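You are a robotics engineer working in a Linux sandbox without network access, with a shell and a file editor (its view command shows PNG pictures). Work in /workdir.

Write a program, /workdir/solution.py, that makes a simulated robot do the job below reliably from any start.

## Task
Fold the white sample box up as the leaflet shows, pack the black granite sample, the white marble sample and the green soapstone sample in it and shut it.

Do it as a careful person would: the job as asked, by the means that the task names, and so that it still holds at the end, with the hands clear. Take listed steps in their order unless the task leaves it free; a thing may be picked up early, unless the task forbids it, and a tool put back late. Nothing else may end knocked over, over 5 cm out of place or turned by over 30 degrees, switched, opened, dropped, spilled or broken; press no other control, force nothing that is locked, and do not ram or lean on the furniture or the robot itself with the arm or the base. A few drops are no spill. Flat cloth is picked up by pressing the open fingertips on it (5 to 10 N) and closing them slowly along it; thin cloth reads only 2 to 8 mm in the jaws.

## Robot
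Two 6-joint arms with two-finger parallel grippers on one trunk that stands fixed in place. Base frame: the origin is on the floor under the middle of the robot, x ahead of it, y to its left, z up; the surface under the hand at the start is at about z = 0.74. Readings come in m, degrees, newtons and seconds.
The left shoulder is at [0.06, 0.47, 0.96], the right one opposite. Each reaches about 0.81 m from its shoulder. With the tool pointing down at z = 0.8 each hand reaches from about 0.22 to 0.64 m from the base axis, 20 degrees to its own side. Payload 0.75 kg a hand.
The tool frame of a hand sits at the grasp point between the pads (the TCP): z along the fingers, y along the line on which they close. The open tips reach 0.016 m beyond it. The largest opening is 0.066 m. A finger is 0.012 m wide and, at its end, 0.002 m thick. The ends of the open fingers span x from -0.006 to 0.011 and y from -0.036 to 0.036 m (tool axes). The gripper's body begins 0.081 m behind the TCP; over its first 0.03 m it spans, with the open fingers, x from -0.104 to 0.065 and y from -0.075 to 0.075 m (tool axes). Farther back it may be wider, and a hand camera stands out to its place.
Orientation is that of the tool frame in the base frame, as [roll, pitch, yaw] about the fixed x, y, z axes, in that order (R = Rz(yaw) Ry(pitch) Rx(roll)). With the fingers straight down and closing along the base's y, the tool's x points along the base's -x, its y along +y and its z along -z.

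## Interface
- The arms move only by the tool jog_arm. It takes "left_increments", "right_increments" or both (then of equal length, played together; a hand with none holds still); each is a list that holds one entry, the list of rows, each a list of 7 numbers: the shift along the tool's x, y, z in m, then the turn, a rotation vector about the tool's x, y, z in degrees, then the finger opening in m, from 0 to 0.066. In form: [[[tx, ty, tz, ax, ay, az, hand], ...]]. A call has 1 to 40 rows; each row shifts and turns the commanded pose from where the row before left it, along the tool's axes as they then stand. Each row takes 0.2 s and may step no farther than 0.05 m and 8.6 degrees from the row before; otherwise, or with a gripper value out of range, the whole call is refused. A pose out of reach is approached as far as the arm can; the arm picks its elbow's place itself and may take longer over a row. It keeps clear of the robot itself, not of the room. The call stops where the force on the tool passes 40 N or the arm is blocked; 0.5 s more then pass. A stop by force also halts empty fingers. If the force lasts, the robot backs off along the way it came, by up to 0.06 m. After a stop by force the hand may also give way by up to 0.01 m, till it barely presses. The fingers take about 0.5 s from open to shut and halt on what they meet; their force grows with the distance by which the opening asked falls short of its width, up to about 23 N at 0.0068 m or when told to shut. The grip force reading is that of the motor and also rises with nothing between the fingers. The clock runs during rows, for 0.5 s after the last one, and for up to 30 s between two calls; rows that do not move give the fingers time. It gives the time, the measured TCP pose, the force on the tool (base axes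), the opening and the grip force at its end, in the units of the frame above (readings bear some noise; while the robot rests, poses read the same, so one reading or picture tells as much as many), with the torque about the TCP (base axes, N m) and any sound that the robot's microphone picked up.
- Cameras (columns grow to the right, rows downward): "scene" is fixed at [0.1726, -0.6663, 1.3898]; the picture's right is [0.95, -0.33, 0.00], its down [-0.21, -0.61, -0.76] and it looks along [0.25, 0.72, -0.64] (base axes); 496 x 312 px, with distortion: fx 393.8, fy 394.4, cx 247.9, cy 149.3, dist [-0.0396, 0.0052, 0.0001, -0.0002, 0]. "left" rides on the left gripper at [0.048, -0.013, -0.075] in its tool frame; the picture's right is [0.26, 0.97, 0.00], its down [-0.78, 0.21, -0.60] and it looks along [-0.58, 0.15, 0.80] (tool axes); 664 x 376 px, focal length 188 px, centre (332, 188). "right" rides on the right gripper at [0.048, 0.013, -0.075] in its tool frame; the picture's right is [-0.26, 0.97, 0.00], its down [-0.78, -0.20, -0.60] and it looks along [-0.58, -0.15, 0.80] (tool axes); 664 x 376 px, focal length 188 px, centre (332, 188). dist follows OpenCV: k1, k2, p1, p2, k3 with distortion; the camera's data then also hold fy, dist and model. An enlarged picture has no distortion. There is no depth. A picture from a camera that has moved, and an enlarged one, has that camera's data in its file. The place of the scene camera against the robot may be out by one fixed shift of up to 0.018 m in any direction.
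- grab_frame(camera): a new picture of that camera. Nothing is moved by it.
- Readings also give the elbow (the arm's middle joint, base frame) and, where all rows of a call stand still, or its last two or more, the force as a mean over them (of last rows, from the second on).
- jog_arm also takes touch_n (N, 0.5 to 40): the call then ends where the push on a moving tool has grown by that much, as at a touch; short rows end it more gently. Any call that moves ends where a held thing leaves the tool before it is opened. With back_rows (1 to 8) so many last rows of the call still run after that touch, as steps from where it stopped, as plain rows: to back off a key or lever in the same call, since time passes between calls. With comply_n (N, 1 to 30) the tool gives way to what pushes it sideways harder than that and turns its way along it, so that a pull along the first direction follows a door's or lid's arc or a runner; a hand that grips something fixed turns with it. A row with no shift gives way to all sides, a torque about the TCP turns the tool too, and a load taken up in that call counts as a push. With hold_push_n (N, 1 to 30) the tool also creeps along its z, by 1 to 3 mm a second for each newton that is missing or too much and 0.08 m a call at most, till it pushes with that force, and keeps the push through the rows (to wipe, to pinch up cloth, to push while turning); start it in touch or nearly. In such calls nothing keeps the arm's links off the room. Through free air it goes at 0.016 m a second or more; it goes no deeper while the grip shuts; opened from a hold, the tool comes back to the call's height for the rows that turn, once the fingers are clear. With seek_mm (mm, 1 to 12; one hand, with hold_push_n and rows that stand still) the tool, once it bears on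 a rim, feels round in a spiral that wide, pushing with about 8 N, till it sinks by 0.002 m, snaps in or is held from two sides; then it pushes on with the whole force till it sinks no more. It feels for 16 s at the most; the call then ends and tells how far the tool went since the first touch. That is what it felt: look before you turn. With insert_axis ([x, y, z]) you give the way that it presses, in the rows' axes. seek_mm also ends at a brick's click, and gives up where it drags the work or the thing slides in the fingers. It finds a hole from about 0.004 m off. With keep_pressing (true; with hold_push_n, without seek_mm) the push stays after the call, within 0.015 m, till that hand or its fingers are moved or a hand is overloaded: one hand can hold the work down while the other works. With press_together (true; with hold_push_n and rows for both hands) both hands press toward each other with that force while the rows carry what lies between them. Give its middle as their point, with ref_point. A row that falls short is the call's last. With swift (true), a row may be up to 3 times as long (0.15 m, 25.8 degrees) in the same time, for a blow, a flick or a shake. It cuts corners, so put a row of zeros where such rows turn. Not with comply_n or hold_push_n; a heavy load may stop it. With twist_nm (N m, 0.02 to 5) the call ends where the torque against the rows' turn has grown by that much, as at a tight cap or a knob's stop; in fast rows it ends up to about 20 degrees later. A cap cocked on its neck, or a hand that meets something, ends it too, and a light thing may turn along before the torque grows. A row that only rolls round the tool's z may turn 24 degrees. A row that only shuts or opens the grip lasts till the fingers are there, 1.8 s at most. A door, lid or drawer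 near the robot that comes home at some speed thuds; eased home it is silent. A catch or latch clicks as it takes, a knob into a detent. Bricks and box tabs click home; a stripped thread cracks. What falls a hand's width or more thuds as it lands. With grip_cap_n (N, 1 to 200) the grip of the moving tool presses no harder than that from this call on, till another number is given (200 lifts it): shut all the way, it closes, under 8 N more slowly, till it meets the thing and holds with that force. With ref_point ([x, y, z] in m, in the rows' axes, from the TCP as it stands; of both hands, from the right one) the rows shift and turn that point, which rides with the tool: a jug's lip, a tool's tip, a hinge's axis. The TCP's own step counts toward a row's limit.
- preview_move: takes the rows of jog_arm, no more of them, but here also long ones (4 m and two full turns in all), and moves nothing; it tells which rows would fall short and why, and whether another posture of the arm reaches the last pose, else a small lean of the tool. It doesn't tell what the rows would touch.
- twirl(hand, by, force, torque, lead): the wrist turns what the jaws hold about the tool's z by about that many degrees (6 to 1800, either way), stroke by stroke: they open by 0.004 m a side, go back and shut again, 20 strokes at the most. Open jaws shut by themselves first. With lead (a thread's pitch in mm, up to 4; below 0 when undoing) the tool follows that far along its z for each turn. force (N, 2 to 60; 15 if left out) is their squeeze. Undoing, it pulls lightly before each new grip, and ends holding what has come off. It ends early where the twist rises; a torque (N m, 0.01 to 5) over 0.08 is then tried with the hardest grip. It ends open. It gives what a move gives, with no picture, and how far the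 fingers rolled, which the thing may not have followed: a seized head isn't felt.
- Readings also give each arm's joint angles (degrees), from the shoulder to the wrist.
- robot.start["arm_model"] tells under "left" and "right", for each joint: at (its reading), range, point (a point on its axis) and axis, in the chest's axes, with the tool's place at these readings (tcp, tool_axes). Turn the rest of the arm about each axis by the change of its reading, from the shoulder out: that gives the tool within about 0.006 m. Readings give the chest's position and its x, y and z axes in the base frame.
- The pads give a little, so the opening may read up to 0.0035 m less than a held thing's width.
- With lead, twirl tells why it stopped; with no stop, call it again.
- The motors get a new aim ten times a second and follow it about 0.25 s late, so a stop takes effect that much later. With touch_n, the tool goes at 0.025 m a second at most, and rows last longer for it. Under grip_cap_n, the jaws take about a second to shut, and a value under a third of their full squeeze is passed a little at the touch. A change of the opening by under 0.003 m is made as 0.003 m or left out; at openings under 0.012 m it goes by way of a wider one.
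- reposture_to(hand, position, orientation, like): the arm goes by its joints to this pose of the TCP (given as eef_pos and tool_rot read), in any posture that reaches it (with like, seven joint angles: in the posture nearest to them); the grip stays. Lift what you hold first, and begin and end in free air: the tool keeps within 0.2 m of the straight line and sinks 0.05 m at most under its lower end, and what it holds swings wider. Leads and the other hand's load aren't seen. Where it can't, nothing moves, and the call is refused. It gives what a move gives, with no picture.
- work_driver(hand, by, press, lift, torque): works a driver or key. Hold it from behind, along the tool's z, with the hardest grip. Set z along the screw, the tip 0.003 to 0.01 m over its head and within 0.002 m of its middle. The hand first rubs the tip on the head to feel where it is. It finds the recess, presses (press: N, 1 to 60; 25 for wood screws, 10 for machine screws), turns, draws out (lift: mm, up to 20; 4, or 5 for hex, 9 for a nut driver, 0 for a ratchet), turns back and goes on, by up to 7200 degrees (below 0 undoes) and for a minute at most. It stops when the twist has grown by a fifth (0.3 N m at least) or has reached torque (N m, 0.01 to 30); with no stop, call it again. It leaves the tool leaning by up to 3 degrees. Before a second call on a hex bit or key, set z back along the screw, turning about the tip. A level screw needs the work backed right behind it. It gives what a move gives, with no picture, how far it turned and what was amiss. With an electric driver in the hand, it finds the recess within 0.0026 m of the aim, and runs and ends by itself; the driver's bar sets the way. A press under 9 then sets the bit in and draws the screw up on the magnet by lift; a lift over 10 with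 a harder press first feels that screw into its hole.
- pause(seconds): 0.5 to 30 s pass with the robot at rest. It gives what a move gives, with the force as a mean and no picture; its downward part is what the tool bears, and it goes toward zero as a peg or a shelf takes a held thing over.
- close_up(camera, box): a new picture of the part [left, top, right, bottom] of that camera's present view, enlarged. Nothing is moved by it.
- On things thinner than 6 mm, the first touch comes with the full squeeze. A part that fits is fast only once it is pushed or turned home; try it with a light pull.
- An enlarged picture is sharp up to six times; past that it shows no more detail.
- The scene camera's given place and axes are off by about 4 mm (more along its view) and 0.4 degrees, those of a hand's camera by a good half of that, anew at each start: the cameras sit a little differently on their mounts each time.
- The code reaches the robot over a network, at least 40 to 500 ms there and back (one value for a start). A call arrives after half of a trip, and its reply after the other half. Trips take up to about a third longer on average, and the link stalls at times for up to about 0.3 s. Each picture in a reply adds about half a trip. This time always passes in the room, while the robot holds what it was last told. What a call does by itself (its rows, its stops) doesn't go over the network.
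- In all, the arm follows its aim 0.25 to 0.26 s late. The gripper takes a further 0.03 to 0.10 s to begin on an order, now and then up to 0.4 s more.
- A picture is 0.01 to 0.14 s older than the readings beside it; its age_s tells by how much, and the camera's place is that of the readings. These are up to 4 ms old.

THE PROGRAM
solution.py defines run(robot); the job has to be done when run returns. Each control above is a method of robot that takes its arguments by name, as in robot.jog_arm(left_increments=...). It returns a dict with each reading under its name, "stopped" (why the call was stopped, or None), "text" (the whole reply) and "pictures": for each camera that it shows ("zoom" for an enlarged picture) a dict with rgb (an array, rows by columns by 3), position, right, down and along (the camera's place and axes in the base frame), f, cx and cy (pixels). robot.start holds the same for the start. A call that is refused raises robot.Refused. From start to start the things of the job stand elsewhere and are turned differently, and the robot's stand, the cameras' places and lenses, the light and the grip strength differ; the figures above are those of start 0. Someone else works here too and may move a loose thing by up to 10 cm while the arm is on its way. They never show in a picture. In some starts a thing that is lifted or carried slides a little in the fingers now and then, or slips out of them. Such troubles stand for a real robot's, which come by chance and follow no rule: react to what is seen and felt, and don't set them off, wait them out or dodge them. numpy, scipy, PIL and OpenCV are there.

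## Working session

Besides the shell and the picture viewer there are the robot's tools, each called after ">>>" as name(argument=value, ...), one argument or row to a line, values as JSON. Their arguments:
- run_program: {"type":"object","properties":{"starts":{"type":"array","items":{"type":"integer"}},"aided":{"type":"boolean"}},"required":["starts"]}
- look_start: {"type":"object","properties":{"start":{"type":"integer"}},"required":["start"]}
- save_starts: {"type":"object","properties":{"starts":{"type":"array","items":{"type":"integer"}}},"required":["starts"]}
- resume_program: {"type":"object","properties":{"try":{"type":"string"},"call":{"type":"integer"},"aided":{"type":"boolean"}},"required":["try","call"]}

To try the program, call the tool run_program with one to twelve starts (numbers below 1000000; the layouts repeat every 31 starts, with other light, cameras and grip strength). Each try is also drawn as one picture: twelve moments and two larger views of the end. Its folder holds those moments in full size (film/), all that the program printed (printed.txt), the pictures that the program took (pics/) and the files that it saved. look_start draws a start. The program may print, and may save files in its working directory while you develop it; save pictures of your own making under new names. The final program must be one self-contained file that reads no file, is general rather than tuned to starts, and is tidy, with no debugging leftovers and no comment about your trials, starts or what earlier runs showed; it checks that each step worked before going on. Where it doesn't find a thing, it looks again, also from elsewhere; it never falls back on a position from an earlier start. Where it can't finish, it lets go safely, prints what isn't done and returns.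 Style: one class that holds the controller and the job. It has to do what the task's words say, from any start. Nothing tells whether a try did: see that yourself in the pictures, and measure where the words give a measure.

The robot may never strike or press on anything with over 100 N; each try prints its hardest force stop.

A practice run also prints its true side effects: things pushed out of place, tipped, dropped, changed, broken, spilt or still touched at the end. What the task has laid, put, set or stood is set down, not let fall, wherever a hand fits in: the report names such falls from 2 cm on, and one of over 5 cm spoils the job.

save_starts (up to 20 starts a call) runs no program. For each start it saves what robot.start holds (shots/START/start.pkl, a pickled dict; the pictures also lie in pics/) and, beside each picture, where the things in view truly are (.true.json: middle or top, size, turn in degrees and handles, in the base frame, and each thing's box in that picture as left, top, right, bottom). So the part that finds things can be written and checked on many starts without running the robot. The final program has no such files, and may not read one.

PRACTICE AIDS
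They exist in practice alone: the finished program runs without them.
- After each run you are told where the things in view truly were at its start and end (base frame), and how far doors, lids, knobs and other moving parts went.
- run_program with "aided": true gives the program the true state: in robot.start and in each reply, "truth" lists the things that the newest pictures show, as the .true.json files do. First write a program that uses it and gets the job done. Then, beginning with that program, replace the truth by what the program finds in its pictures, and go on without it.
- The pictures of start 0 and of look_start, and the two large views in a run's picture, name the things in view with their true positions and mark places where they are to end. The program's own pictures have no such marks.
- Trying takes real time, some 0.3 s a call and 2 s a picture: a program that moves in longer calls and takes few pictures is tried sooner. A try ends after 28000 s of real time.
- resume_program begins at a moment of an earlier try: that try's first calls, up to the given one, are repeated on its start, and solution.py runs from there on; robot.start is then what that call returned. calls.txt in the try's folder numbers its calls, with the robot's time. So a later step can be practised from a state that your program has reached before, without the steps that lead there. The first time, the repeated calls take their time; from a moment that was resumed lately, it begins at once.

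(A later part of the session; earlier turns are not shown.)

>>> run_program(
  starts=[124,125,126,128,129,130,133,135,136,137,138,144],
  aided=true,
)

```text
start 124: the program ran to its end; ended at 1144 s after 448 calls; force stops 1, the hardest at 40 N; side effects: none; picture: runs/065_start124/film.png
truly, at the start (base frame, m): white sample box middle [0.371, 0.058, 0.741], turned -141.0 degrees; black granite sample middle [0.372, 0.325, 0.749], turned -87.0 degrees; white sample box inside top [0.372, 0.057, 0.743], turned -141.0 degrees; white marble sample middle [0.488, 0.417, 0.749], turned -115.0 degrees; green soapstone sample middle [0.522, -0.314, 0.749], turned -177.0 degrees; white sample box right back ear middle [0.326, -0.099, 0.741], turned to 0.0 degrees (shut 90.0, open 0.0); white sample box right side middle [0.267, -0.026, 0.741], turned to 0.0 degrees (shut 90.0, open 0.0); white sample box back wall middle [0.431, -0.015, 0.741], turned to -0.0 degrees (shut 90.0, open 0.0); white sample box right lid wing middle [0.392, -0.164, 0.741], turned to 0.0 degrees (shut 90.0, open 0.0); white sample box left front ear middle [0.414, 0.218, 0.741], turned to -0.0 degrees (shut 90.0, open 0.0); white sample box lid middle [0.487, -0.084, 0.741], turned to -0.0 degrees (shut 90.0, open 0.0); white sample box right front ear middle [0.206, 0.049, 0.741], turned to -0.0 degrees (shut 90.0, open 0.0); white sample box front wall middle [0.312, 0.132, 0.741], turned to -0.0 degrees (shut 90.0, open 0.0); white sample box left side middle [0.475, 0.143, 0.741], turned to 0.0 degrees (shut 90.0, open 0.0); white sample box lid flap middle [0.54, -0.15, 0.741], turned to 0.0 degrees (shut 90.0, open 0.0); white sample box wall top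 middle [0.295, 0.152, 0.741], turned to -0.0 degrees (shut 90.0, open 0.0)
truly, at the end (base frame, m): white sample box inside top [0.426, 0.062, 0.743], turned 177.0 degrees; white sample box wall top middle [0.43, 0.132, 0.787], turned to 89.5 degrees (shut 90.0, open 0.0); white sample box front wall middle [0.431, 0.136, 0.764], turned to 89.3 degrees (shut 90.0, open 0.0); white sample box inner wall middle [0.43, 0.129, 0.765], turned to 89.6 degrees (shut 90.0, open 0.0); white sample box lid flap middle [0.43, 0.125, 0.764], turned to 87.7 degrees (shut 90.0, open 0.0); white sample box right side middle [0.315, 0.07, 0.764], turned to 89.3 degrees (shut 90.0, open 0.0); white sample box right lid wing middle [0.322, 0.067, 0.768], turned to 99.5 degrees (shut 90.0, open 0.0); white sample box lid middle [0.426, 0.059, 0.784], turned to 92.4 degrees (shut 90.0, open 0.0); white sample box back wall middle [0.422, -0.008, 0.764], turned to 89.5 degrees (shut 90.0, open 0.0); white sample box left lid wing middle [0.53, 0.055, 0.768], turned to 100.6 degrees (shut 90.0, open 0.0); white sample box left side middle [0.538, 0.058, 0.764], turned to 89.3 degrees (shut 90.0, open 0.0)
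truly, parts that move: white sample box right back ear turns from 90 (shut) to 0 (open) degrees: 0 at the start, -37.8 to 172 on the way, 89.7 at the end; white sample box right side turns from 90 (shut) to 0 (open) degrees: 0 at the start, 0 to 148.7 on the way, 89.3 at the end; white sample box back wall turns from 90 (shut) to 0 (open) degrees: -0 at the start, -0.1 to 90.8 on the way, 89.5 at the end; white sample box right lid wing turns from 90 (shut) to 0 (open) degrees: 0 at the start, 0 to 172 on the way, 99.5 at the end; white sample box left front ear turns from 90 (shut) to 0 (open) degrees: -0 at the start, -78.3 to 162.1 on the way, 89.6 at the end; white sample box lid turns from 90 (shut) to 0 (open) degrees: -0 at the start, -1.5 to 92.4 on the way, 92.4 at the end; white sample box right front ear turns from 90 (shut) to 0 (open) degrees: -0 at the start, -37.9 to 164.5 on the way, 89.6 at the end; white sample box front wall turns from 90 (shut) to 0 (open) degrees: -0 at the start, -0.1 to 91 on the way, 89.3 at the end
The box is folded, packed and shut.

start 125: the program ran to its end; ended at 1249 s after 537 calls; force stops 3, the hardest at 40 N; side effects: none; picture: runs/065_start125/film.png
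truly, at the start (base frame, m): white sample box middle [0.433, 0.06, 0.741], turned 143.0 degrees; black granite sample middle [0.353, 0.415, 0.749], turned -112.0 degrees; white sample box inside top [0.431, 0.058, 0.743], turned 143.0 degrees; white marble sample middle [0.517, 0.37, 0.749], turned -106.0 degrees; green soapstone sample middle [0.342, -0.325, 0.749], turned -62.0 degrees; white sample box right lid wing middle [0.221, -0.014, 0.741], turned to 0.0 degrees (shut 90.0, open 0.0); white sample box lid middle [0.322, -0.086, 0.741], turned to -0.0 degrees (shut 90.0, open 0.0); white sample box back wall middle [0.375, -0.016, 0.741], turned to -0.0 degrees (shut 90.0, open 0.0); white sample box right back ear middle [0.269, 0.066, 0.741], turned to 0.0 degrees (shut 90.0, open 0.0); white sample box lid flap middle [0.27, -0.154, 0.741], turned to 0.0 degrees (shut 90.0, open 0.0); white sample box right front ear middle [0.384, 0.218, 0.741], turned to -0.0 degrees (shut 90.0, open 0.0); white sample box right side middle [0.326, 0.141, 0.741], turned to 0.0 degrees (shut 90.0, open 0.0); white sample box left lid wing middle [0.418, -0.164, 0.741], turned to 0.0 degrees (shut 90.0, open 0.0); white sample box left back ear middle [0.482, -0.096, 0.741], turned to 0.0 degrees (shut 90.0, open 0.0); white sample box wall top middle [0.505, 0.155, 0.741], turned to -0.0 degrees (shut 90.0, open 0.0); white sample box inner wall middle [0.521, 0.175, 0.741], turned to 0.0 degrees (shut 90.0, open 0.0)
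truly, at the end (base frame, m): white sample box inside top [0.378, 0.049, 0.743], turned 179.0 degrees; white sample box wall top middle [0.379, 0.119, 0.787], turned to 90.4 degrees (shut 90.0, open 0.0); white sample box front wall middle [0.379, 0.122, 0.764], turned to 89.3 degrees (shut 90.0, open 0.0); white sample box inner wall middle [0.379, 0.115, 0.764], turned to 88.7 degrees (shut 90.0, open 0.0); white sample box lid middle [0.378, 0.044, 0.785], turned to 93.6 degrees (shut 90.0, open 0.0); white sample box right lid wing middle [0.274, 0.047, 0.769], turned to 99.4 degrees (shut 90.0, open 0.0); white sample box right side middle [0.267, 0.052, 0.764], turned to 89.5 degrees (shut 90.0, open 0.0); white sample box back wall middle [0.378, -0.022, 0.764], turned to 87.4 degrees (shut 90.0, open 0.0); white sample box left side middle [0.49, 0.049, 0.764], turned to 89.6 degrees (shut 90.0, open 0.0)
truly, parts that move: white sample box right lid wing turns from 90 (shut) to 0 (open) degrees: 0 at the start, 0 to 172 on the way, 99.4 at the end; white sample box lid turns from 90 (shut) to 0 (open) degrees: -0 at the start, -1.5 to 93.6 on the way, 93.6 at the end; white sample box back wall turns from 90 (shut) to 0 (open) degrees: -0 at the start, -0.4 to 90.7 on the way, 87.4 at the end; white sample box right back ear turns from 90 (shut) to 0 (open) degrees: 0 at the start, -29.9 to 172 on the way, 90.7 at the end; white sample box lid flap turns from 90 (shut) to 0 (open) degrees: 0 at the start, 0 to 120.7 on the way, 86 at the end; white sample box right front ear turns from 90 (shut) to 0 (open) degrees: -0 at the start, -29.4 to 164.3 on the way, 89.6 at the end; white sample box right side turns from 90 (shut) to 0 (open) degrees: 0 at the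 start, 0 to 144.4 on the way, 89.5 at the end; white sample box left lid wing turns from 90 (shut) to 0 (open) degrees: 0 at the start, 0 to 172 on the way, 100.2 at the end
The box is folded, packed and shut.

start 126: the program ran to its end; ended at 1165 s after 514 calls; force stops 2, the hardest at 40 N; side effects: none; picture: runs/065_start126/film.png
truly, at the start (base frame, m): white sample box middle [0.309, -0.001, 0.741], turned 21.0 degrees; black granite sample middle [0.498, 0.301, 0.749], turned 74.0 degrees; white sample box inside top [0.308, 0.001, 0.743], turned 21.0 degrees; white marble sample middle [0.339, 0.364, 0.749], turned -108.0 degrees; green soapstone sample middle [0.312, -0.403, 0.749], turned -26.0 degrees; white sample box right lid wing middle [0.356, 0.218, 0.741], turned to 0.0 degrees (shut 90.0, open 0.0); white sample box right back ear middle [0.399, 0.135, 0.741], turned to 0.0 degrees (shut 90.0, open 0.0); white sample box lid middle [0.242, 0.17, 0.741], turned to -0.0 degrees (shut 90.0, open 0.0); white sample box front wall middle [0.343, -0.089, 0.741], turned to -0.0 degrees (shut 90.0, open 0.0); white sample box left front ear middle [0.219, -0.14, 0.741], turned to -0.0 degrees (shut 90.0, open 0.0); white sample box back wall middle [0.274, 0.087, 0.741], turned to -0.0 degrees (shut 90.0, open 0.0); white sample box wall top middle [0.352, -0.113, 0.741], turned to -0.0 degrees (shut 90.0, open 0.0); white sample box lid flap middle [0.211, 0.249, 0.741], turned to 0.0 degrees (shut 90.0, open 0.0); white sample box inner wall middle [0.362, -0.136, 0.741], turned to -0.0 degrees (shut 90.0, open 0.0); white sample box left side middle [0.184, -0.05, 0.741], turned to 0.0 degrees (shut 90.0,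 open 0.0); white sample box right side middle [0.434, 0.048, 0.741], turned to 0.0 degrees (shut 90.0, open 0.0)
truly, at the end (base frame, m): white sample box inside top [0.384, 0.006, 0.743], turned 15.0 degrees; white sample box wall top middle [0.402, -0.062, 0.787], turned to 89.3 degrees (shut 90.0, open 0.0); white sample box back wall middle [0.366, 0.074, 0.764], turned to 87.5 degrees (shut 90.0, open 0.0); white sample box front wall middle [0.403, -0.065, 0.764], turned to 89.3 degrees (shut 90.0, open 0.0); white sample box lid flap middle [0.4, -0.054, 0.765], turned to 85.7 degrees (shut 90.0, open 0.0); white sample box left side middle [0.277, -0.024, 0.764], turned to 89.7 degrees (shut 90.0, open 0.0); white sample box left lid wing middle [0.283, -0.018, 0.768], turned to 99.8 degrees (shut 90.0, open 0.0); white sample box lid middle [0.383, 0.011, 0.785], turned to 93.9 degrees (shut 90.0, open 0.0); white sample box right side middle [0.493, 0.032, 0.764], turned to 89.7 degrees (shut 90.0, open 0.0); leaflet middle [0.718, 0.148, 0.873], turned -91.0 degrees
truly, parts that move: white sample box right lid wing turns from 90 (shut) to 0 (open) degrees: 0 at the start, 0 to 172 on the way, 99.6 at the end; white sample box right back ear turns from 90 (shut) to 0 (open) degrees: 0 at the start, -77.5 to 172 on the way, 90.8 at the end; white sample box lid turns from 90 (shut) to 0 (open) degrees: -0 at the start, -1.6 to 93.9 on the way, 93.9 at the end; white sample box front wall turns from 90 (shut) to 0 (open) degrees: -0 at the start, -7.1 to 91.1 on the way, 89.3 at the end; white sample box left front ear turns from 90 (shut) to 0 (open) degrees: -0 at the start, -42.4 to 171.8 on the way, 89.6 at the end; white sample box back wall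 turns from 90 (shut) to 0 (open) degrees: -0 at the start, -0.5 to 90.7 on the way, 87.5 at the end; white sample box wall top turns from 90 (shut) to 0 (open) degrees: -0 at the start, -0 to 97 on the way, 89.3 at the end; white sample box lid flap turns from 90 (shut) to 0 (open) degrees: 0 at the start, 0 to 125.3 on the way, 85.7 at the end
The box is folded, packed and shut.

start 128: the program ran to its end; ended at 1207 s after 503 calls; force stops 3, the hardest at 40 N; side effects: none; picture: runs/065_start128/film.png
truly, at the start (base frame, m): white sample box middle [0.307, 0.164, 0.741], turned 171.0 degrees; black granite sample middle [0.288, 0.415, 0.749], turned 166.0 degrees; white sample box inside top [0.307, 0.163, 0.743], turned 171.0 degrees; white marble sample middle [0.405, 0.419, 0.749], turned -119.0 degrees; green soapstone sample middle [0.328, -0.227, 0.749], turned 1.0 degrees; white sample box lid middle [0.28, -0.017, 0.741], turned to -0.0 degrees (shut 90.0, open 0.0); white sample box back wall middle [0.293, 0.071, 0.741], turned to -0.0 degrees (shut 90.0, open 0.0); white sample box lid flap middle [0.267, -0.101, 0.741], turned to 0.0 degrees (shut 90.0, open 0.0); white sample box left lid wing middle [0.402, -0.038, 0.741], turned to 0.0 degrees (shut 90.0, open 0.0); white sample box left back ear middle [0.426, 0.052, 0.741], turned to 0.0 degrees (shut 90.0, open 0.0); white sample box left side middle [0.44, 0.144, 0.741], turned to 0.0 degrees (shut 90.0, open 0.0); white sample box inner wall middle [0.329, 0.308, 0.741], turned to 0.0 degrees (shut 90.0, open 0.0); white sample box wall top middle [0.325, 0.283, 0.741], turned to -0.0 degrees (shut 90.0, open 0.0); white sample box front wall middle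 [0.321, 0.258, 0.741], turned to -0.0 degrees (shut 90.0, open 0.0); white sample box left front ear middle [0.454, 0.24, 0.741], turned to -0.0 degrees (shut 90.0, open 0.0); white sample box right front ear middle [0.189, 0.28, 0.741], turned to -0.0 degrees (shut 90.0, open 0.0)
truly, at the end (base frame, m): white sample box inside top [0.327, 0.14, 0.743], turned -160.0 degrees; white sample box wall top middle [0.303, 0.206, 0.786], turned to 90.9 degrees (shut 90.0, open 0.0); white sample box front wall middle [0.302, 0.209, 0.764], turned to 89.3 degrees (shut 90.0, open 0.0); white sample box lid flap middle [0.306, 0.198, 0.764], turned to 85.0 degrees (shut 90.0, open 0.0); white sample box lid middle [0.329, 0.135, 0.784], turned to 94.6 degrees (shut 90.0, open 0.0); white sample box left side middle [0.431, 0.18, 0.764], turned to 89.5 degrees (shut 90.0, open 0.0); white sample box right side middle [0.221, 0.104, 0.764], turned to 89.5 degrees (shut 90.0, open 0.0); white sample box back wall middle [0.351, 0.073, 0.764], turned to 87.4 degrees (shut 90.0, open 0.0); leaflet middle [0.637, 0.223, 0.873], turned -82.0 degrees
truly, parts that move: white sample box lid turns from 90 (shut) to 0 (open) degrees: -0 at the start, -1.5 to 94.6 on the way, 94.6 at the end; white sample box back wall turns from 90 (shut) to 0 (open) degrees: -0 at the start, -0.5 to 90.6 on the way, 87.4 at the end; white sample box lid flap turns from 90 (shut) to 0 (open) degrees: 0 at the start, 0 to 108.2 on the way, 85 at the end; white sample box left lid wing turns from 90 (shut) to 0 (open) degrees: 0 at the start, 0 to 172 on the way, 99.4 at the end; white sample box left back ear turns from 90 (shut) to 0 (open) degrees: 0 at the start, -78.3 to 172 on the way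, 89.4 at the end; white sample box left side turns from 90 (shut) to 0 (open) degrees: 0 at the start, 0 to 160.8 on the way, 89.5 at the end; white sample box inner wall turns from 90 (shut) to 0 (open) degrees: 0 at the start, -0.1 to 110.1 on the way, 88.2 at the end; white sample box wall top turns from 90 (shut) to 0 (open) degrees: -0 at the start, -0 to 96.6 on the way, 90.9 at the end
The box is folded, packed and shut.

start 129: the program ran to its end; ended at 1256 s after 502 calls; force stops 1, the hardest at 40 N; side effects: none; picture: runs/065_start129/film.png
truly, at the start (base frame, m): white sample box middle [0.368, 0.093, 0.741], turned 157.0 degrees; black granite sample middle [0.432, 0.345, 0.749], turned 49.0 degrees; white sample box inside top [0.368, 0.091, 0.743], turned 157.0 degrees; white marble sample middle [0.498, 0.464, 0.749], turned 51.0 degrees; green soapstone sample middle [0.437, -0.265, 0.749], turned 76.0 degrees; white sample box back wall middle [0.332, 0.006, 0.741], turned to -0.0 degrees (shut 90.0, open 0.0); white sample box lid middle [0.297, -0.076, 0.741], turned to 0.0 degrees (shut 90.0, open 0.0); white sample box left back ear middle [0.456, -0.046, 0.741], turned to 0.0 degrees (shut 90.0, open 0.0); white sample box left lid wing middle [0.411, -0.127, 0.741], turned to 0.0 degrees (shut 90.0, open 0.0); white sample box lid flap middle [0.265, -0.154, 0.741], turned to 0.0 degrees (shut 90.0, open 0.0); white sample box left side middle [0.492, 0.041, 0.741], turned to 0.0 degrees (shut 90.0, open 0.0); white sample box right front ear middle [0.282, 0.234, 0.741], turned to -0.0 degrees (shut 90.0, open 0.0); white sample box right side middle [0.245, 0.145, 0.741], turned to 0.0 degrees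 (shut 90.0, open 0.0); white sample box front wall middle [0.405, 0.18, 0.741], turned to -0.0 degrees (shut 90.0, open 0.0); white sample box inner wall middle [0.425, 0.227, 0.741], turned to 0.0 degrees (shut 90.0, open 0.0); white sample box left front ear middle [0.529, 0.13, 0.741], turned to -0.0 degrees (shut 90.0, open 0.0)
truly, at the end (base frame, m): white sample box inside top [0.363, 0.1, 0.743], turned -167.0 degrees; white sample box wall top middle [0.347, 0.168, 0.787], turned to 88.5 degrees (shut 90.0, open 0.0); white sample box front wall middle [0.346, 0.172, 0.764], turned to 89.3 degrees (shut 90.0, open 0.0); white sample box inner wall middle [0.348, 0.165, 0.765], turned to 90.6 degrees (shut 90.0, open 0.0); white sample box lid middle [0.364, 0.095, 0.784], turned to 94.5 degrees (shut 90.0, open 0.0); white sample box left side middle [0.471, 0.127, 0.764], turned to 89.8 degrees (shut 90.0, open 0.0); white sample box right lid wing middle [0.262, 0.073, 0.767], turned to 99.3 degrees (shut 90.0, open 0.0); white sample box right side middle [0.254, 0.076, 0.764], turned to 89.6 degrees (shut 90.0, open 0.0); white sample box back wall middle [0.379, 0.031, 0.764], turned to 88.0 degrees (shut 90.0, open 0.0)
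truly, parts that move: white sample box back wall turns from 90 (shut) to 0 (open) degrees: -0 at the start, -0.2 to 90.7 on the way, 88 at the end; white sample box lid turns from 90 (shut) to 0 (open) degrees: 0 at the start, -1.4 to 94.5 on the way, 94.5 at the end; white sample box left back ear turns from 90 (shut) to 0 (open) degrees: 0 at the start, -78.7 to 172 on the way, 89.5 at the end; white sample box left lid wing turns from 90 (shut) to 0 (open) degrees: 0 at the start, 0 to 172 on the way, 100 at the end; white sample box lid flap turns from 90 (shut) to 0 (open) degrees: 0 at the start, 0 to 110.3 on the way, 85.3 at the end; white sample box left side turns from 90 (shut) to 0 (open) degrees: 0 at the start, 0 to 160.9 on the way, 89.8 at the end; white sample box right front ear turns from 90 (shut) to 0 (open) degrees: -0 at the start, -42.7 to 165.7 on the way, 89.6 at the end; white sample box right side turns from 90 (shut) to 0 (open) degrees: 0 at the start, 0 to 149.9 on the way, 89.6 at the end
The box is folded, packed and shut.

start 130: the program ran to its end; ended at 1241 s after 458 calls; force stops 2, the hardest at 40 N; side effects: none; picture: runs/065_start130/film.png
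truly, at the start (base frame, m): white sample box middle [0.402, 0.101, 0.741], turned -162.0 degrees; black granite sample middle [0.353, 0.374, 0.749], turned -170.0 degrees; white sample box inside top [0.403, 0.099, 0.743], turned -162.0 degrees; white marble sample middle [0.506, 0.326, 0.749], turned 17.0 degrees; green soapstone sample middle [0.302, -0.411, 0.749], turned -154.0 degrees; white sample box right back ear middle [0.305, -0.03, 0.741], turned to 0.0 degrees (shut 90.0, open 0.0); white sample box right lid wing middle [0.344, -0.115, 0.741], turned to 0.0 degrees (shut 90.0, open 0.0); white sample box back wall middle [0.432, 0.012, 0.741], turned to -0.0 degrees (shut 90.0, open 0.0); white sample box lid middle [0.46, -0.073, 0.741], turned to -0.0 degrees (shut 90.0, open 0.0); white sample box right side middle [0.275, 0.059, 0.741], turned to 0.0 degrees (shut 90.0, open 0.0); white sample box inner wall middle [0.356, 0.239, 0.741], turned to 0.0 degrees (shut 90.0, open 0.0); white sample box lid flap middle [0.487, -0.153, 0.741], turned to 0.0 degrees (shut 90.0, open 0.0); white sample box wall top middle [0.364, 0.215, 0.741], turned to -0.0 degrees (shut 90.0, open 0.0); white sample box left front ear middle [0.499, 0.235, 0.741], turned to -0.0 degrees (shut 90.0, open 0.0); white sample box front wall middle [0.372, 0.191, 0.741], turned to -0.0 degrees (shut 90.0, open 0.0); white sample box right front ear middle [0.245, 0.15, 0.741], turned to -0.0 degrees (shut 90.0, open 0.0)
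truly, at the end (base frame, m): white sample box inside top [0.385, -0.001, 0.743], turned -166.0 degrees; white sample box wall top middle [0.368, 0.067, 0.787], turned to 88.7 degrees (shut 90.0, open 0.0); white sample box front wall middle [0.367, 0.07, 0.764], turned to 89.3 degrees (shut 90.0, open 0.0); white sample box back wall middle [0.402, -0.07, 0.764], turned to 87.4 degrees (shut 90.0, open 0.0); white sample box inner wall middle [0.369, 0.064, 0.765], turned to 90.4 degrees (shut 90.0, open 0.0); white sample box lid flap middle [0.37, 0.059, 0.762], turned to 84.2 degrees (shut 90.0, open 0.0); white sample box right side middle [0.276, -0.027, 0.764], turned to 89.7 degrees (shut 90.0, open 0.0); white sample box lid middle [0.386, -0.006, 0.783], turned to 95.4 degrees (shut 90.0, open 0.0); white sample box left side middle [0.493, 0.028, 0.764], turned to 89.7 degrees (shut 90.0, open 0.0); white sample box left lid wing middle [0.487, 0.021, 0.766], turned to 99.1 degrees (shut 90.0, open 0.0)
truly, parts that move: white sample box right back ear turns from 90 (shut) to 0 (open) degrees: 0 at the start, -35.4 to 172 on the way, 95.6 at the end; white sample box right lid wing turns from 90 (shut) to 0 (open) degrees: 0 at the start, 0 to 172 on the way, 98.8 at the end; white sample box back wall turns from 90 (shut) to 0 (open) degrees: -0 at the start, -0.1 to 90.8 on the way, 87.4 at the end; white sample box lid turns from 90 (shut) to 0 (open) degrees: -0 at the start, -1.5 to 95.4 on the way, 95.4 at the end; white sample box right side turns from 90 (shut) to 0 (open) degrees: 0 at the start, 0 to 147.8 on the way, 89.7 at the end; white sample box inner wall turns from 90 (shut) to 0 (open) degrees: 0 at the start, -0.1 to 110.9 on the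 way, 90.4 at the end; white sample box lid flap turns from 90 (shut) to 0 (open) degrees: 0 at the start, 0 to 108.8 on the way, 84.2 at the end; white sample box wall top turns from 90 (shut) to 0 (open) degrees: -0 at the start, -0.1 to 97.3 on the way, 88.7 at the end
The box is folded, packed and shut.

start 133: the program ran to its end; ended at 1302 s after 491 calls; force stops 1, the hardest at 40 N; side effects: none; picture: runs/065_start133/film.png
truly, at the start (base frame, m): white sample box middle [0.417, 0.181, 0.741], turned 170.0 degrees; black granite sample middle [0.429, 0.393, 0.749], turned 86.0 degrees; white sample box inside top [0.417, 0.179, 0.743], turned 170.0 degrees; white marble sample middle [0.576, 0.423, 0.749], turned 166.0 degrees; green soapstone sample middle [0.381, -0.205, 0.749], turned 68.0 degrees; white sample box right lid wing middle [0.263, 0.018, 0.741], turned to 0.0 degrees (shut 90.0, open 0.0); white sample box lid middle [0.386, 0.0, 0.741], turned to -0.0 degrees (shut 90.0, open 0.0); white sample box lid flap middle [0.372, -0.083, 0.741], turned to 0.0 degrees (shut 90.0, open 0.0); white sample box right back ear middle [0.269, 0.111, 0.741], turned to 0.0 degrees (shut 90.0, open 0.0); white sample box back wall middle [0.401, 0.088, 0.741], turned to -0.0 degrees (shut 90.0, open 0.0); white sample box inner wall middle [0.441, 0.324, 0.741], turned to 0.0 degrees (shut 90.0, open 0.0); white sample box wall top middle [0.437, 0.299, 0.741], turned to -0.0 degrees (shut 90.0, open 0.0); white sample box front wall middle [0.433, 0.274, 0.741], turned to -0.0 degrees (shut 90.0, open 0.0); white sample box right front ear middle [0.301, 0.299, 0.741], turned to -0.0 degrees (shut 90.0, open 0.0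); white sample box left lid wing middle [0.508, -0.023, 0.741], turned to 0.0 degrees (shut 90.0, open 0.0); white sample box right side middle [0.285, 0.204, 0.741], turned to 0.0 degrees (shut 90.0, open 0.0)
truly, at the end (base frame, m): white sample box inside top [0.382, 0.102, 0.743], turned -145.0 degrees; white sample box wall top middle [0.342, 0.16, 0.787], turned to 88.8 degrees (shut 90.0, open 0.0); white sample box front wall middle [0.34, 0.163, 0.764], turned to 89.3 degrees (shut 90.0, open 0.0); white sample box inner wall middle [0.344, 0.157, 0.765], turned to 90.3 degrees (shut 90.0, open 0.0); white sample box lid flap middle [0.347, 0.153, 0.768], turned to 86.6 degrees (shut 90.0, open 0.0); white sample box left side middle [0.473, 0.168, 0.764], turned to 89.5 degrees (shut 90.0, open 0.0); white sample box lid middle [0.385, 0.098, 0.786], turned to 92.9 degrees (shut 90.0, open 0.0); white sample box right lid wing middle [0.298, 0.041, 0.77], turned to 100.2 degrees (shut 90.0, open 0.0); white sample box right side middle [0.289, 0.04, 0.764], turned to 89.5 degrees (shut 90.0, open 0.0); white sample box back wall middle [0.423, 0.044, 0.764], turned to 87.3 degrees (shut 90.0, open 0.0); white sample box right back ear middle [0.35, -0.002, 0.764], turned to 89.4 degrees (shut 90.0, open 0.0)
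truly, parts that move: white sample box right lid wing turns from 90 (shut) to 0 (open) degrees: 0 at the start, 0 to 172 on the way, 100.2 at the end; white sample box lid turns from 90 (shut) to 0 (open) degrees: -0 at the start, -1.6 to 93.5 on the way, 92.9 at the end; white sample box lid flap turns from 90 (shut) to 0 (open) degrees: 0 at the start, 0 to 135.9 on the way, 86.6 at the end; white sample box right back ear turns from 90 (shut) to 0 (open) degrees: 0 at the start, -47.4 to 172 on the way, 89.4 at the end; white sample box back wall turns from 90 (shut) to 0 (open) degrees: -0 at the start, -0.2 to 90.7 on the way, 87.3 at the end; white sample box inner wall turns from 90 (shut) to 0 (open) degrees: 0 at the start, -0.1 to 109.2 on the way, 90.3 at the end; white sample box wall top turns from 90 (shut) to 0 (open) degrees: -0 at the start, -0 to 98.2 on the way, 88.8 at the end; white sample box front wall turns from 90 (shut) to 0 (open) degrees: -0 at the start, -0.1 to 92.6 on the way, 89.3 at the end
The box is folded, packed and shut.

start 135: the program ran to its end; ended at 1038 s after 437 calls; force stops 1, the hardest at 40 N; side effects: none; picture: runs/065_start135/film.png
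truly, at the start (base frame, m): white sample box middle [0.38, -0.008, 0.741], turned -174.0 degrees; black granite sample middle [0.425, 0.262, 0.749], turned -35.0 degrees; white sample box inside top [0.38, -0.01, 0.743], turned -174.0 degrees; white marble sample middle [0.408, 0.409, 0.749], turned 128.0 degrees; green soapstone sample middle [0.557, -0.36, 0.749], turned -45.0 degrees; white sample box inner wall middle [0.364, 0.136, 0.741], turned to 0.0 degrees (shut 90.0, open 0.0); white sample box wall top middle [0.367, 0.111, 0.741], turned to -0.0 degrees (shut 90.0, open 0.0); white sample box front wall middle [0.37, 0.085, 0.741], turned to -0.0 degrees (shut 90.0, open 0.0); white sample box back wall middle [0.391, -0.102, 0.741], turned to -0.0 degrees (shut 90.0, open 0.0); white sample box right back ear middle [0.258, -0.116, 0.741], turned to 0.0 degrees (shut 90.0, open 0.0); white sample box left front ear middle [0.502, 0.103, 0.741], turned to -0.0 degrees (shut 90.0, open 0.0); white sample box lid middle [0.401, -0.19, 0.741], turned to 0.0 degrees (shut 90.0, open 0.0); white sample box right side middle [0.247, -0.023, 0.741], turned to 0.0 degrees (shut 90.0, open 0.0); white sample box right front ear middle [0.236, 0.073, 0.741], turned to -0.0 degrees (shut 90.0, open 0.0); white sample box right lid wing middle [0.278, -0.207, 0.741], turned to 0.0 degrees (shut 90.0, open 0.0); white sample box left back ear middle [0.524, -0.086, 0.741], turned to 0.0 degrees (shut 90.0, open 0.0)
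truly, at the end (base frame, m): white sample box middle [0.431, -0.006, 0.741], turned 179.0 degrees; white sample box inside top [0.431, -0.008, 0.743], turned 179.0 degrees; white sample box wall top middle [0.432, 0.062, 0.787], turned to 89.7 degrees (shut 90.0, open 0.0); white sample box back wall middle [0.43, -0.079, 0.764], turned to 87.4 degrees (shut 90.0, open 0.0); white sample box front wall middle [0.432, 0.066, 0.764], turned to 89.3 degrees (shut 90.0, open 0.0); white sample box inner wall middle [0.432, 0.058, 0.765], turned to 89.4 degrees (shut 90.0, open 0.0); white sample box lid flap middle [0.432, 0.054, 0.762], turned to 84.2 degrees (shut 90.0, open 0.0); white sample box right lid wing middle [0.327, -0.01, 0.766], turned to 99.2 degrees (shut 90.0, open 0.0); white sample box lid middle [0.431, -0.013, 0.783], turned to 95.4 degrees (shut 90.0, open 0.0); white sample box right side middle [0.32, -0.005, 0.764], turned to 89.7 degrees (shut 90.0, open 0.0); white sample box left side middle [0.543, -0.008, 0.764], turned to 89.7 degrees (shut 90.0, open 0.0)
truly, parts that move: white sample box inner wall turns from 90 (shut) to 0 (open) degrees: 0 at the start, -0.1 to 110.5 on the way, 89.4 at the end; white sample box wall top turns from 90 (shut) to 0 (open) degrees: -0 at the start, -0 to 97 on the way, 89.7 at the end; white sample box front wall turns from 90 (shut) to 0 (open) degrees: -0 at the start, -0.1 to 90.7 on the way, 89.3 at the end; white sample box back wall turns from 90 (shut) to 0 (open) degrees: -0 at the start, -0.1 to 90.7 on the way, 87.4 at the end; white sample box right back ear turns from 90 (shut) to 0 (open) degrees: 0 at the start, -77.9 to 172 on the way, 89.4 at the end; white sample box left front ear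 turns from 90 (shut) to 0 (open) degrees: -0 at the start, -75.4 to 165.4 on the way, 89.6 at the end; white sample box lid turns from 90 (shut) to 0 (open) degrees: 0 at the start, -1.4 to 95.4 on the way, 95.4 at the end; white sample box right side turns from 90 (shut) to 0 (open) degrees: 0 at the start, 0 to 160.6 on the way, 89.7 at the end
The box is folded, packed and shut.

start 136: the program ran to its end; ended at 1113 s after 460 calls; force stops 1, the hardest at 40 N; side effects: none; picture: runs/065_start136/film.png
truly, at the start (base frame, m): white sample box middle [0.39, 0.095, 0.741], turned 156.0 degrees; black granite sample middle [0.523, 0.27, 0.749], turned -42.0 degrees; white sample box inside top [0.389, 0.093, 0.743], turned 156.0 degrees; white marble sample middle [0.372, 0.442, 0.749], turned 45.0 degrees; green soapstone sample middle [0.37, -0.454, 0.749], turned 88.0 degrees; white sample box lid middle [0.317, -0.073, 0.741], turned to -0.0 degrees (shut 90.0, open 0.0); white sample box back wall middle [0.352, 0.008, 0.741], turned to -0.0 degrees (shut 90.0, open 0.0); white sample box left lid wing middle [0.429, -0.125, 0.741], turned to 0.0 degrees (shut 90.0, open 0.0); white sample box left back ear middle [0.475, -0.045, 0.741], turned to 0.0 degrees (shut 90.0, open 0.0); white sample box lid flap middle [0.283, -0.151, 0.741], turned to 0.0 degrees (shut 90.0, open 0.0); white sample box right lid wing middle [0.202, -0.026, 0.741], turned to 0.0 degrees (shut 90.0, open 0.0); white sample box right back ear middle [0.23, 0.063, 0.741], turned to 0.0 degrees (shut 90.0, open 0.0); white sample box inner wall middle [0.448, 0.228, 0.741], turned to 0.0 degrees (shut 90.0, open 0.0); white sample box left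 side middle [0.513, 0.041, 0.741], turned to 0.0 degrees (shut 90.0, open 0.0); white sample box wall top middle [0.438, 0.205, 0.741], turned to -0.0 degrees (shut 90.0, open 0.0); white sample box right front ear middle [0.306, 0.237, 0.741], turned to -0.0 degrees (shut 90.0, open 0.0)
truly, at the end (base frame, m): white sample box inside top [0.412, 0.008, 0.743], turned -179.0 degrees; white sample box wall top middle [0.411, 0.078, 0.787], turned to 90.0 degrees (shut 90.0, open 0.0); white sample box front wall middle [0.411, 0.082, 0.764], turned to 89.3 degrees (shut 90.0, open 0.0); white sample box inner wall middle [0.411, 0.074, 0.764], turned to 89.1 degrees (shut 90.0, open 0.0); white sample box back wall middle [0.413, -0.063, 0.764], turned to 87.4 degrees (shut 90.0, open 0.0); white sample box lid flap middle [0.411, 0.07, 0.762], turned to 84.2 degrees (shut 90.0, open 0.0); white sample box right side middle [0.3, 0.008, 0.764], turned to 89.7 degrees (shut 90.0, open 0.0); white sample box lid middle [0.412, 0.003, 0.783], turned to 95.4 degrees (shut 90.0, open 0.0); white sample box left side middle [0.523, 0.011, 0.764], turned to 89.7 degrees (shut 90.0, open 0.0)
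truly, parts that move: white sample box lid turns from 90 (shut) to 0 (open) degrees: -0 at the start, -1.5 to 95.4 on the way, 95.4 at the end; white sample box back wall turns from 90 (shut) to 0 (open) degrees: -0 at the start, -0.3 to 90.7 on the way, 87.4 at the end; white sample box left lid wing turns from 90 (shut) to 0 (open) degrees: 0 at the start, 0 to 172 on the way, 99.3 at the end; white sample box left back ear turns from 90 (shut) to 0 (open) degrees: 0 at the start, -78.9 to 172 on the way, 89.4 at the end; white sample box lid flap turns from 90 (shut) to 0 (open) degrees: 0 at the start, 0 to 112 on the way, 84.2 at the end; white sample box right lid wing turns from 90 (shut) to 0 (open) degrees: 0 at the start, 0 to 172 on the way, 99.3 at the end; white sample box right back ear turns from 90 (shut) to 0 (open) degrees: 0 at the start, -39.4 to 172 on the way, 89.4 at the end; white sample box inner wall turns from 90 (shut) to 0 (open) degrees: 0 at the start, 0 to 109.2 on the way, 89.1 at the end
The box is folded, packed and shut.

start 137: the program ran to its end; ended at 1132 s after 484 calls; force stops 2, the hardest at 40 N; side effects: none; picture: runs/065_start137/film.png
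truly, at the start (base frame, m): white sample box middle [0.452, 0.067, 0.741], turned 159.0 degrees; black granite sample middle [0.349, 0.349, 0.749], turned 32.0 degrees; white sample box inside top [0.451, 0.065, 0.743], turned 159.0 degrees; white marble sample middle [0.495, 0.314, 0.749], turned -8.0 degrees; green soapstone sample middle [0.514, -0.283, 0.749], turned 102.0 degrees; white sample box inner wall middle [0.503, 0.203, 0.741], turned to 0.0 degrees (shut 90.0, open 0.0); white sample box lid middle [0.387, -0.105, 0.741], turned to -0.0 degrees (shut 90.0, open 0.0); white sample box back wall middle [0.419, -0.021, 0.741], turned to -0.0 degrees (shut 90.0, open 0.0); white sample box right lid wing middle [0.27, -0.063, 0.741], turned to 0.0 degrees (shut 90.0, open 0.0); white sample box right back ear middle [0.294, 0.027, 0.741], turned to 0.0 degrees (shut 90.0, open 0.0); white sample box wall top middle [0.495, 0.179, 0.741], turned to -0.0 degrees (shut 90.0, open 0.0); white sample box right front ear middle [0.361, 0.205, 0.741], turned to -0.0 degrees (shut 90.0, open 0.0); white sample box front wall middle [0.485, 0.155, 0.741], turned to -0.0 degrees (shut 90.0, open 0.0); white sample box lid flap middle [0.357, -0.184, 0.741], turned to 0.0 degrees (shut 90.0, open 0.0); white sample box right side middle [0.327, 0.114, 0.741], turned to 0.0 degrees (shut 90.0, open 0.0); white sample box left lid wing middle [0.502, -0.151, 0.741], turned to 0.0 degrees (shut 90.0, open 0.0)
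truly, at the end (base frame, m): white sample box inside top [0.403, 0.047, 0.743], turned -173.0 degrees; white sample box wall top middle [0.394, 0.116, 0.787], turned to 89.8 degrees (shut 90.0, open 0.0); white sample box front wall middle [0.394, 0.12, 0.764], turned to 89.3 degrees (shut 90.0, open 0.0); white sample box inner wall middle [0.395, 0.113, 0.764], turned to 89.3 degrees (shut 90.0, open 0.0); white sample box lid flap middle [0.395, 0.108, 0.762], turned to 85.4 degrees (shut 90.0, open 0.0); white sample box lid middle [0.403, 0.042, 0.783], turned to 94.4 degrees (shut 90.0, open 0.0); white sample box right side middle [0.292, 0.035, 0.764], turned to 89.6 degrees (shut 90.0, open 0.0); white sample box right lid wing middle [0.3, 0.032, 0.766], turned to 100.0 degrees (shut 90.0, open 0.0); white sample box back wall middle [0.411, -0.023, 0.764], turned to 88.4 degrees (shut 90.0, open 0.0); white sample box left side middle [0.513, 0.062, 0.764], turned to 89.6 degrees (shut 90.0, open 0.0)
truly, parts that move: white sample box inner wall turns from 90 (shut) to 0 (open) degrees: 0 at the start, 0 to 110.4 on the way, 89.3 at the end; white sample box lid turns from 90 (shut) to 0 (open) degrees: -0 at the start, -1.7 to 94.4 on the way, 94.4 at the end; white sample box back wall turns from 90 (shut) to 0 (open) degrees: -0 at the start, -0.5 to 90.7 on the way, 88.4 at the end; white sample box right lid wing turns from 90 (shut) to 0 (open) degrees: 0 at the start, 0 to 172 on the way, 100 at the end; white sample box right back ear turns from 90 (shut) to 0 (open) degrees: 0 at the start, -46.8 to 172 on the way, 95.2 at the end; white sample box wall top turns from 90 (shut) to 0 (open) degrees: -0 at the start, -0 to 97.3 on the way,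 89.8 at the end; white sample box right front ear turns from 90 (shut) to 0 (open) degrees: -0 at the start, -46.8 to 95.6 on the way, 89.6 at the end; white sample box front wall turns from 90 (shut) to 0 (open) degrees: -0 at the start, -0.1 to 91.1 on the way, 89.3 at the end
The box is folded, packed and shut.

start 138: the program ran to its end; ended at 1272 s after 553 calls; force stops 2, the hardest at 40 N; side effects: none; picture: runs/065_start138/film.png
truly, at the start (base frame, m): white sample box middle [0.42, 0.112, 0.741], turned 155.0 degrees; black granite sample middle [0.318, 0.325, 0.749], turned -14.0 degrees; white sample box inside top [0.42, 0.111, 0.743], turned 155.0 degrees; white marble sample middle [0.629, 0.296, 0.749], turned 39.0 degrees; green soapstone sample middle [0.403, -0.268, 0.749], turned 126.0 degrees; white sample box right front ear middle [0.34, 0.257, 0.741], turned to -0.0 degrees (shut 90.0, open 0.0); white sample box lid middle [0.342, -0.053, 0.741], turned to -0.0 degrees (shut 90.0, open 0.0); white sample box right lid wing middle [0.229, -0.003, 0.741], turned to 0.0 degrees (shut 90.0, open 0.0); white sample box lid flap middle [0.306, -0.13, 0.741], turned to 0.0 degrees (shut 90.0, open 0.0); white sample box inner wall middle [0.482, 0.244, 0.741], turned to 0.0 degrees (shut 90.0, open 0.0); white sample box wall top middle [0.472, 0.221, 0.741], turned to -0.0 degrees (shut 90.0, open 0.0); white sample box front wall middle [0.46, 0.198, 0.741], turned to -0.0 degrees (shut 90.0, open 0.0); white sample box back wall middle [0.38, 0.027, 0.741], turned to -0.0 degrees (shut 90.0, open 0.0); white sample box right back ear middle [0.259, 0.085, 0.741], turned to 0.0 degrees (shut 90.0, open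 0.0); white sample box right side middle [0.299, 0.17, 0.741], turned to 0.0 degrees (shut 90.0, open 0.0); white sample box left lid wing middle [0.453, -0.109, 0.741], turned to 0.0 degrees (shut 90.0, open 0.0)
truly, at the end (base frame, m): white sample box inside top [0.402, 0.048, 0.743], turned -147.0 degrees; white sample box wall top middle [0.363, 0.106, 0.787], turned to 88.6 degrees (shut 90.0, open 0.0); white sample box front wall middle [0.361, 0.109, 0.764], turned to 89.3 degrees (shut 90.0, open 0.0); white sample box lid flap middle [0.367, 0.1, 0.762], turned to 87.0 degrees (shut 90.0, open 0.0); white sample box left side middle [0.494, 0.111, 0.764], turned to 89.5 degrees (shut 90.0, open 0.0); white sample box right back ear middle [0.367, -0.055, 0.764], turned to 89.5 degrees (shut 90.0, open 0.0); white sample box lid middle [0.404, 0.045, 0.783], turned to 93.1 degrees (shut 90.0, open 0.0); white sample box right lid wing middle [0.316, -0.011, 0.766], turned to 99.8 degrees (shut 90.0, open 0.0); white sample box right side middle [0.308, -0.012, 0.764], turned to 89.5 degrees (shut 90.0, open 0.0); white sample box back wall middle [0.44, -0.011, 0.764], turned to 89.7 degrees (shut 90.0, open 0.0)
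truly, parts that move: white sample box right front ear turns from 90 (shut) to 0 (open) degrees: -0 at the start, -40.6 to 166.7 on the way, 89.6 at the end; white sample box lid turns from 90 (shut) to 0 (open) degrees: -0 at the start, -1.9 to 93.1 on the way, 93.1 at the end; white sample box right lid wing turns from 90 (shut) to 0 (open) degrees: 0 at the start, 0 to 172 on the way, 99.8 at the end; white sample box lid flap turns from 90 (shut) to 0 (open) degrees: 0 at the start, 0 to 131.2 on the way, 87 at the end; white sample box inner wall turns from 90 (shut) to 0 (open) degrees: 0 at the start, 0 to 110.3 on the way, 90.5 at the end; white sample box wall top turns from 90 (shut) to 0 (open) degrees: -0 at the start, -0 to 97.7 on the way, 88.6 at the end; white sample box front wall turns from 90 (shut) to 0 (open) degrees: -0 at the start, -8.9 to 92.8 on the way, 89.3 at the end; white sample box back wall turns from 90 (shut) to 0 (open) degrees: -0 at the start, -0.6 to 90.7 on the way, 89.7 at the end
The box is folded, packed and shut.

start 144: the program ran to its end; ended at 1216 s after 511 calls; force stops 2, the hardest at 40 N; side effects: none; picture: runs/065_start144/film.png
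truly, at the start (base frame, m): white sample box middle [0.396, 0.148, 0.741], turned 177.0 degrees; black granite sample middle [0.333, 0.367, 0.749], turned -150.0 degrees; white sample box inside top [0.396, 0.146, 0.743], turned 177.0 degrees; white marble sample middle [0.608, 0.275, 0.749], turned 126.0 degrees; green soapstone sample middle [0.339, -0.402, 0.749], turned -141.0 degrees; white sample box right lid wing middle [0.263, -0.033, 0.741], turned to 0.0 degrees (shut 90.0, open 0.0); white sample box right back ear middle [0.257, 0.06, 0.741], turned to 0.0 degrees (shut 90.0, open 0.0); white sample box lid middle [0.387, -0.036, 0.741], turned to -0.0 degrees (shut 90.0, open 0.0); white sample box inner wall middle [0.402, 0.293, 0.741], turned to 0.0 degrees (shut 90.0, open 0.0); white sample box back wall middle [0.391, 0.053, 0.741], turned to -0.0 degrees (shut 90.0, open 0.0); white sample box wall top middle [0.401, 0.268, 0.741], turned to -0.0 degrees (shut 90.0, open 0.0); white sample box lid flap middle [0.383, -0.12, 0.741], turned to 0.0 degrees (shut 90.0, open 0.0); white sample box front wall middle [0.4, 0.242, 0.741], turned to -0.0 degrees (shut 90.0, open 0.0); white sample box left front ear middle [0.534, 0.238, 0.741], turned to -0.0 degrees (shut 90.0, open 0.0); white sample box right side middle [0.262, 0.154, 0.741], turned to 0.0 degrees (shut 90.0, open 0.0); white sample box left lid wing middle [0.511, -0.044, 0.741], turned to 0.0 degrees (shut 90.0, open 0.0)
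truly, at the end (base frame, m): white sample box inside top [0.384, 0.053, 0.743], turned -180.0 degrees; white sample box wall top middle [0.384, 0.124, 0.787], turned to 90.6 degrees (shut 90.0, open 0.0); white sample box front wall middle [0.384, 0.127, 0.764], turned to 89.3 degrees (shut 90.0, open 0.0); white sample box inner wall middle [0.384, 0.12, 0.764], turned to 88.5 degrees (shut 90.0, open 0.0); white sample box lid flap middle [0.384, 0.116, 0.762], turned to 85.7 degrees (shut 90.0, open 0.0); white sample box lid middle [0.384, 0.049, 0.783], turned to 94.2 degrees (shut 90.0, open 0.0); white sample box right side middle [0.273, 0.054, 0.764], turned to 89.6 degrees (shut 90.0, open 0.0); white sample box left side middle [0.496, 0.056, 0.764], turned to 89.6 degrees (shut 90.0, open 0.0); white sample box back wall middle [0.385, -0.017, 0.764], turned to 88.7 degrees (shut 90.0, open 0.0)
truly, parts that move: white sample box right lid wing turns from 90 (shut) to 0 (open) degrees: 0 at the start, 0 to 172 on the way, 99.7 at the end; white sample box right back ear turns from 90 (shut) to 0 (open) degrees: 0 at the start, -47.2 to 172 on the way, 89.5 at the end; white sample box lid turns from 90 (shut) to 0 (open) degrees: -0 at the start, -1.6 to 94.2 on the way, 94.2 at the end; white sample box inner wall turns from 90 (shut) to 0 (open) degrees: 0 at the start, 0 to 102.6 on the way, 88.5 at the end; white sample box back wall turns from 90 (shut) to 0 (open) degrees: -0 at the start, -0.6 to 90.7 on the way, 88.7 at the end; white sample box wall top turns from 90 (shut) to 0 (open) degrees: -0 at the start, -0 to 96.7 on the way, 90.6 at the end; white sample box lid flap turns from 90 (shut) to 0 (open) degrees: 0 at the start, 0 to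 131.9 on the way, 85.7 at the end; white sample box front wall turns from 90 (shut) to 0 (open) degrees: -0 at the start, -1.8 to 91.6 on the way, 89.3 at the end
The box is folded, packed and shut.
```

```bash
cd /workdir; ls; ls runs | tail -30; wc -l src/*.py; cat tools/final.py
```

```text
__pycache__
pics
runs
shots
solution.py
src
src_before_tidy
src_ctx7
src_v61
start0
tools
view
061_start66
061_start71
061_start77
061_start86
061_start88
061_start91
062_start100
062_start101
062_start103
062_start107
062_start113
062_start114
062_start123
062_start63
062_start77
062_start96
063_start107
064_start113
065_start124
065_start125
065_start126
065_start128
065_start129
065_start130
065_start133
065_start135
065_start136
065_start137
065_start138
065_start144
   225 src/00_head.py
   193 src/10_arm.py
   294 src/20_see.py
   217 src/25_find.py
   193 src/30_plan.py
   206 src/35_look.py
   680 src/40_fold.py
   224 src/50_pack.py
   159 src/60_job.py
  2391 total
"""Builds the final solution.py: the sources without their logging."""
import glob,py_compile,re
lines=[l for f in sorted(glob.glob('/workdir/src/*.py')) for l in open(f) if not l.lstrip().startswith('log(')]
src="".join(lines).rstrip('\n')+'\n\n\ndef run(robot):\n    Job(robot).run()\n'
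src=re.sub(r'([^\n])\n(    # -{20})',r'\1\n\n\2',src)
open('/workdir/solution.py','w').write(src); py_compile.compile('/workdir/solution.py',doraise=True)
print(src.count('\n'),'lines; long:',sum(len(l)>120 for l in src.split('\n')), 'log:', len(re.findall(r'[^.]\blog\(',src)))
```

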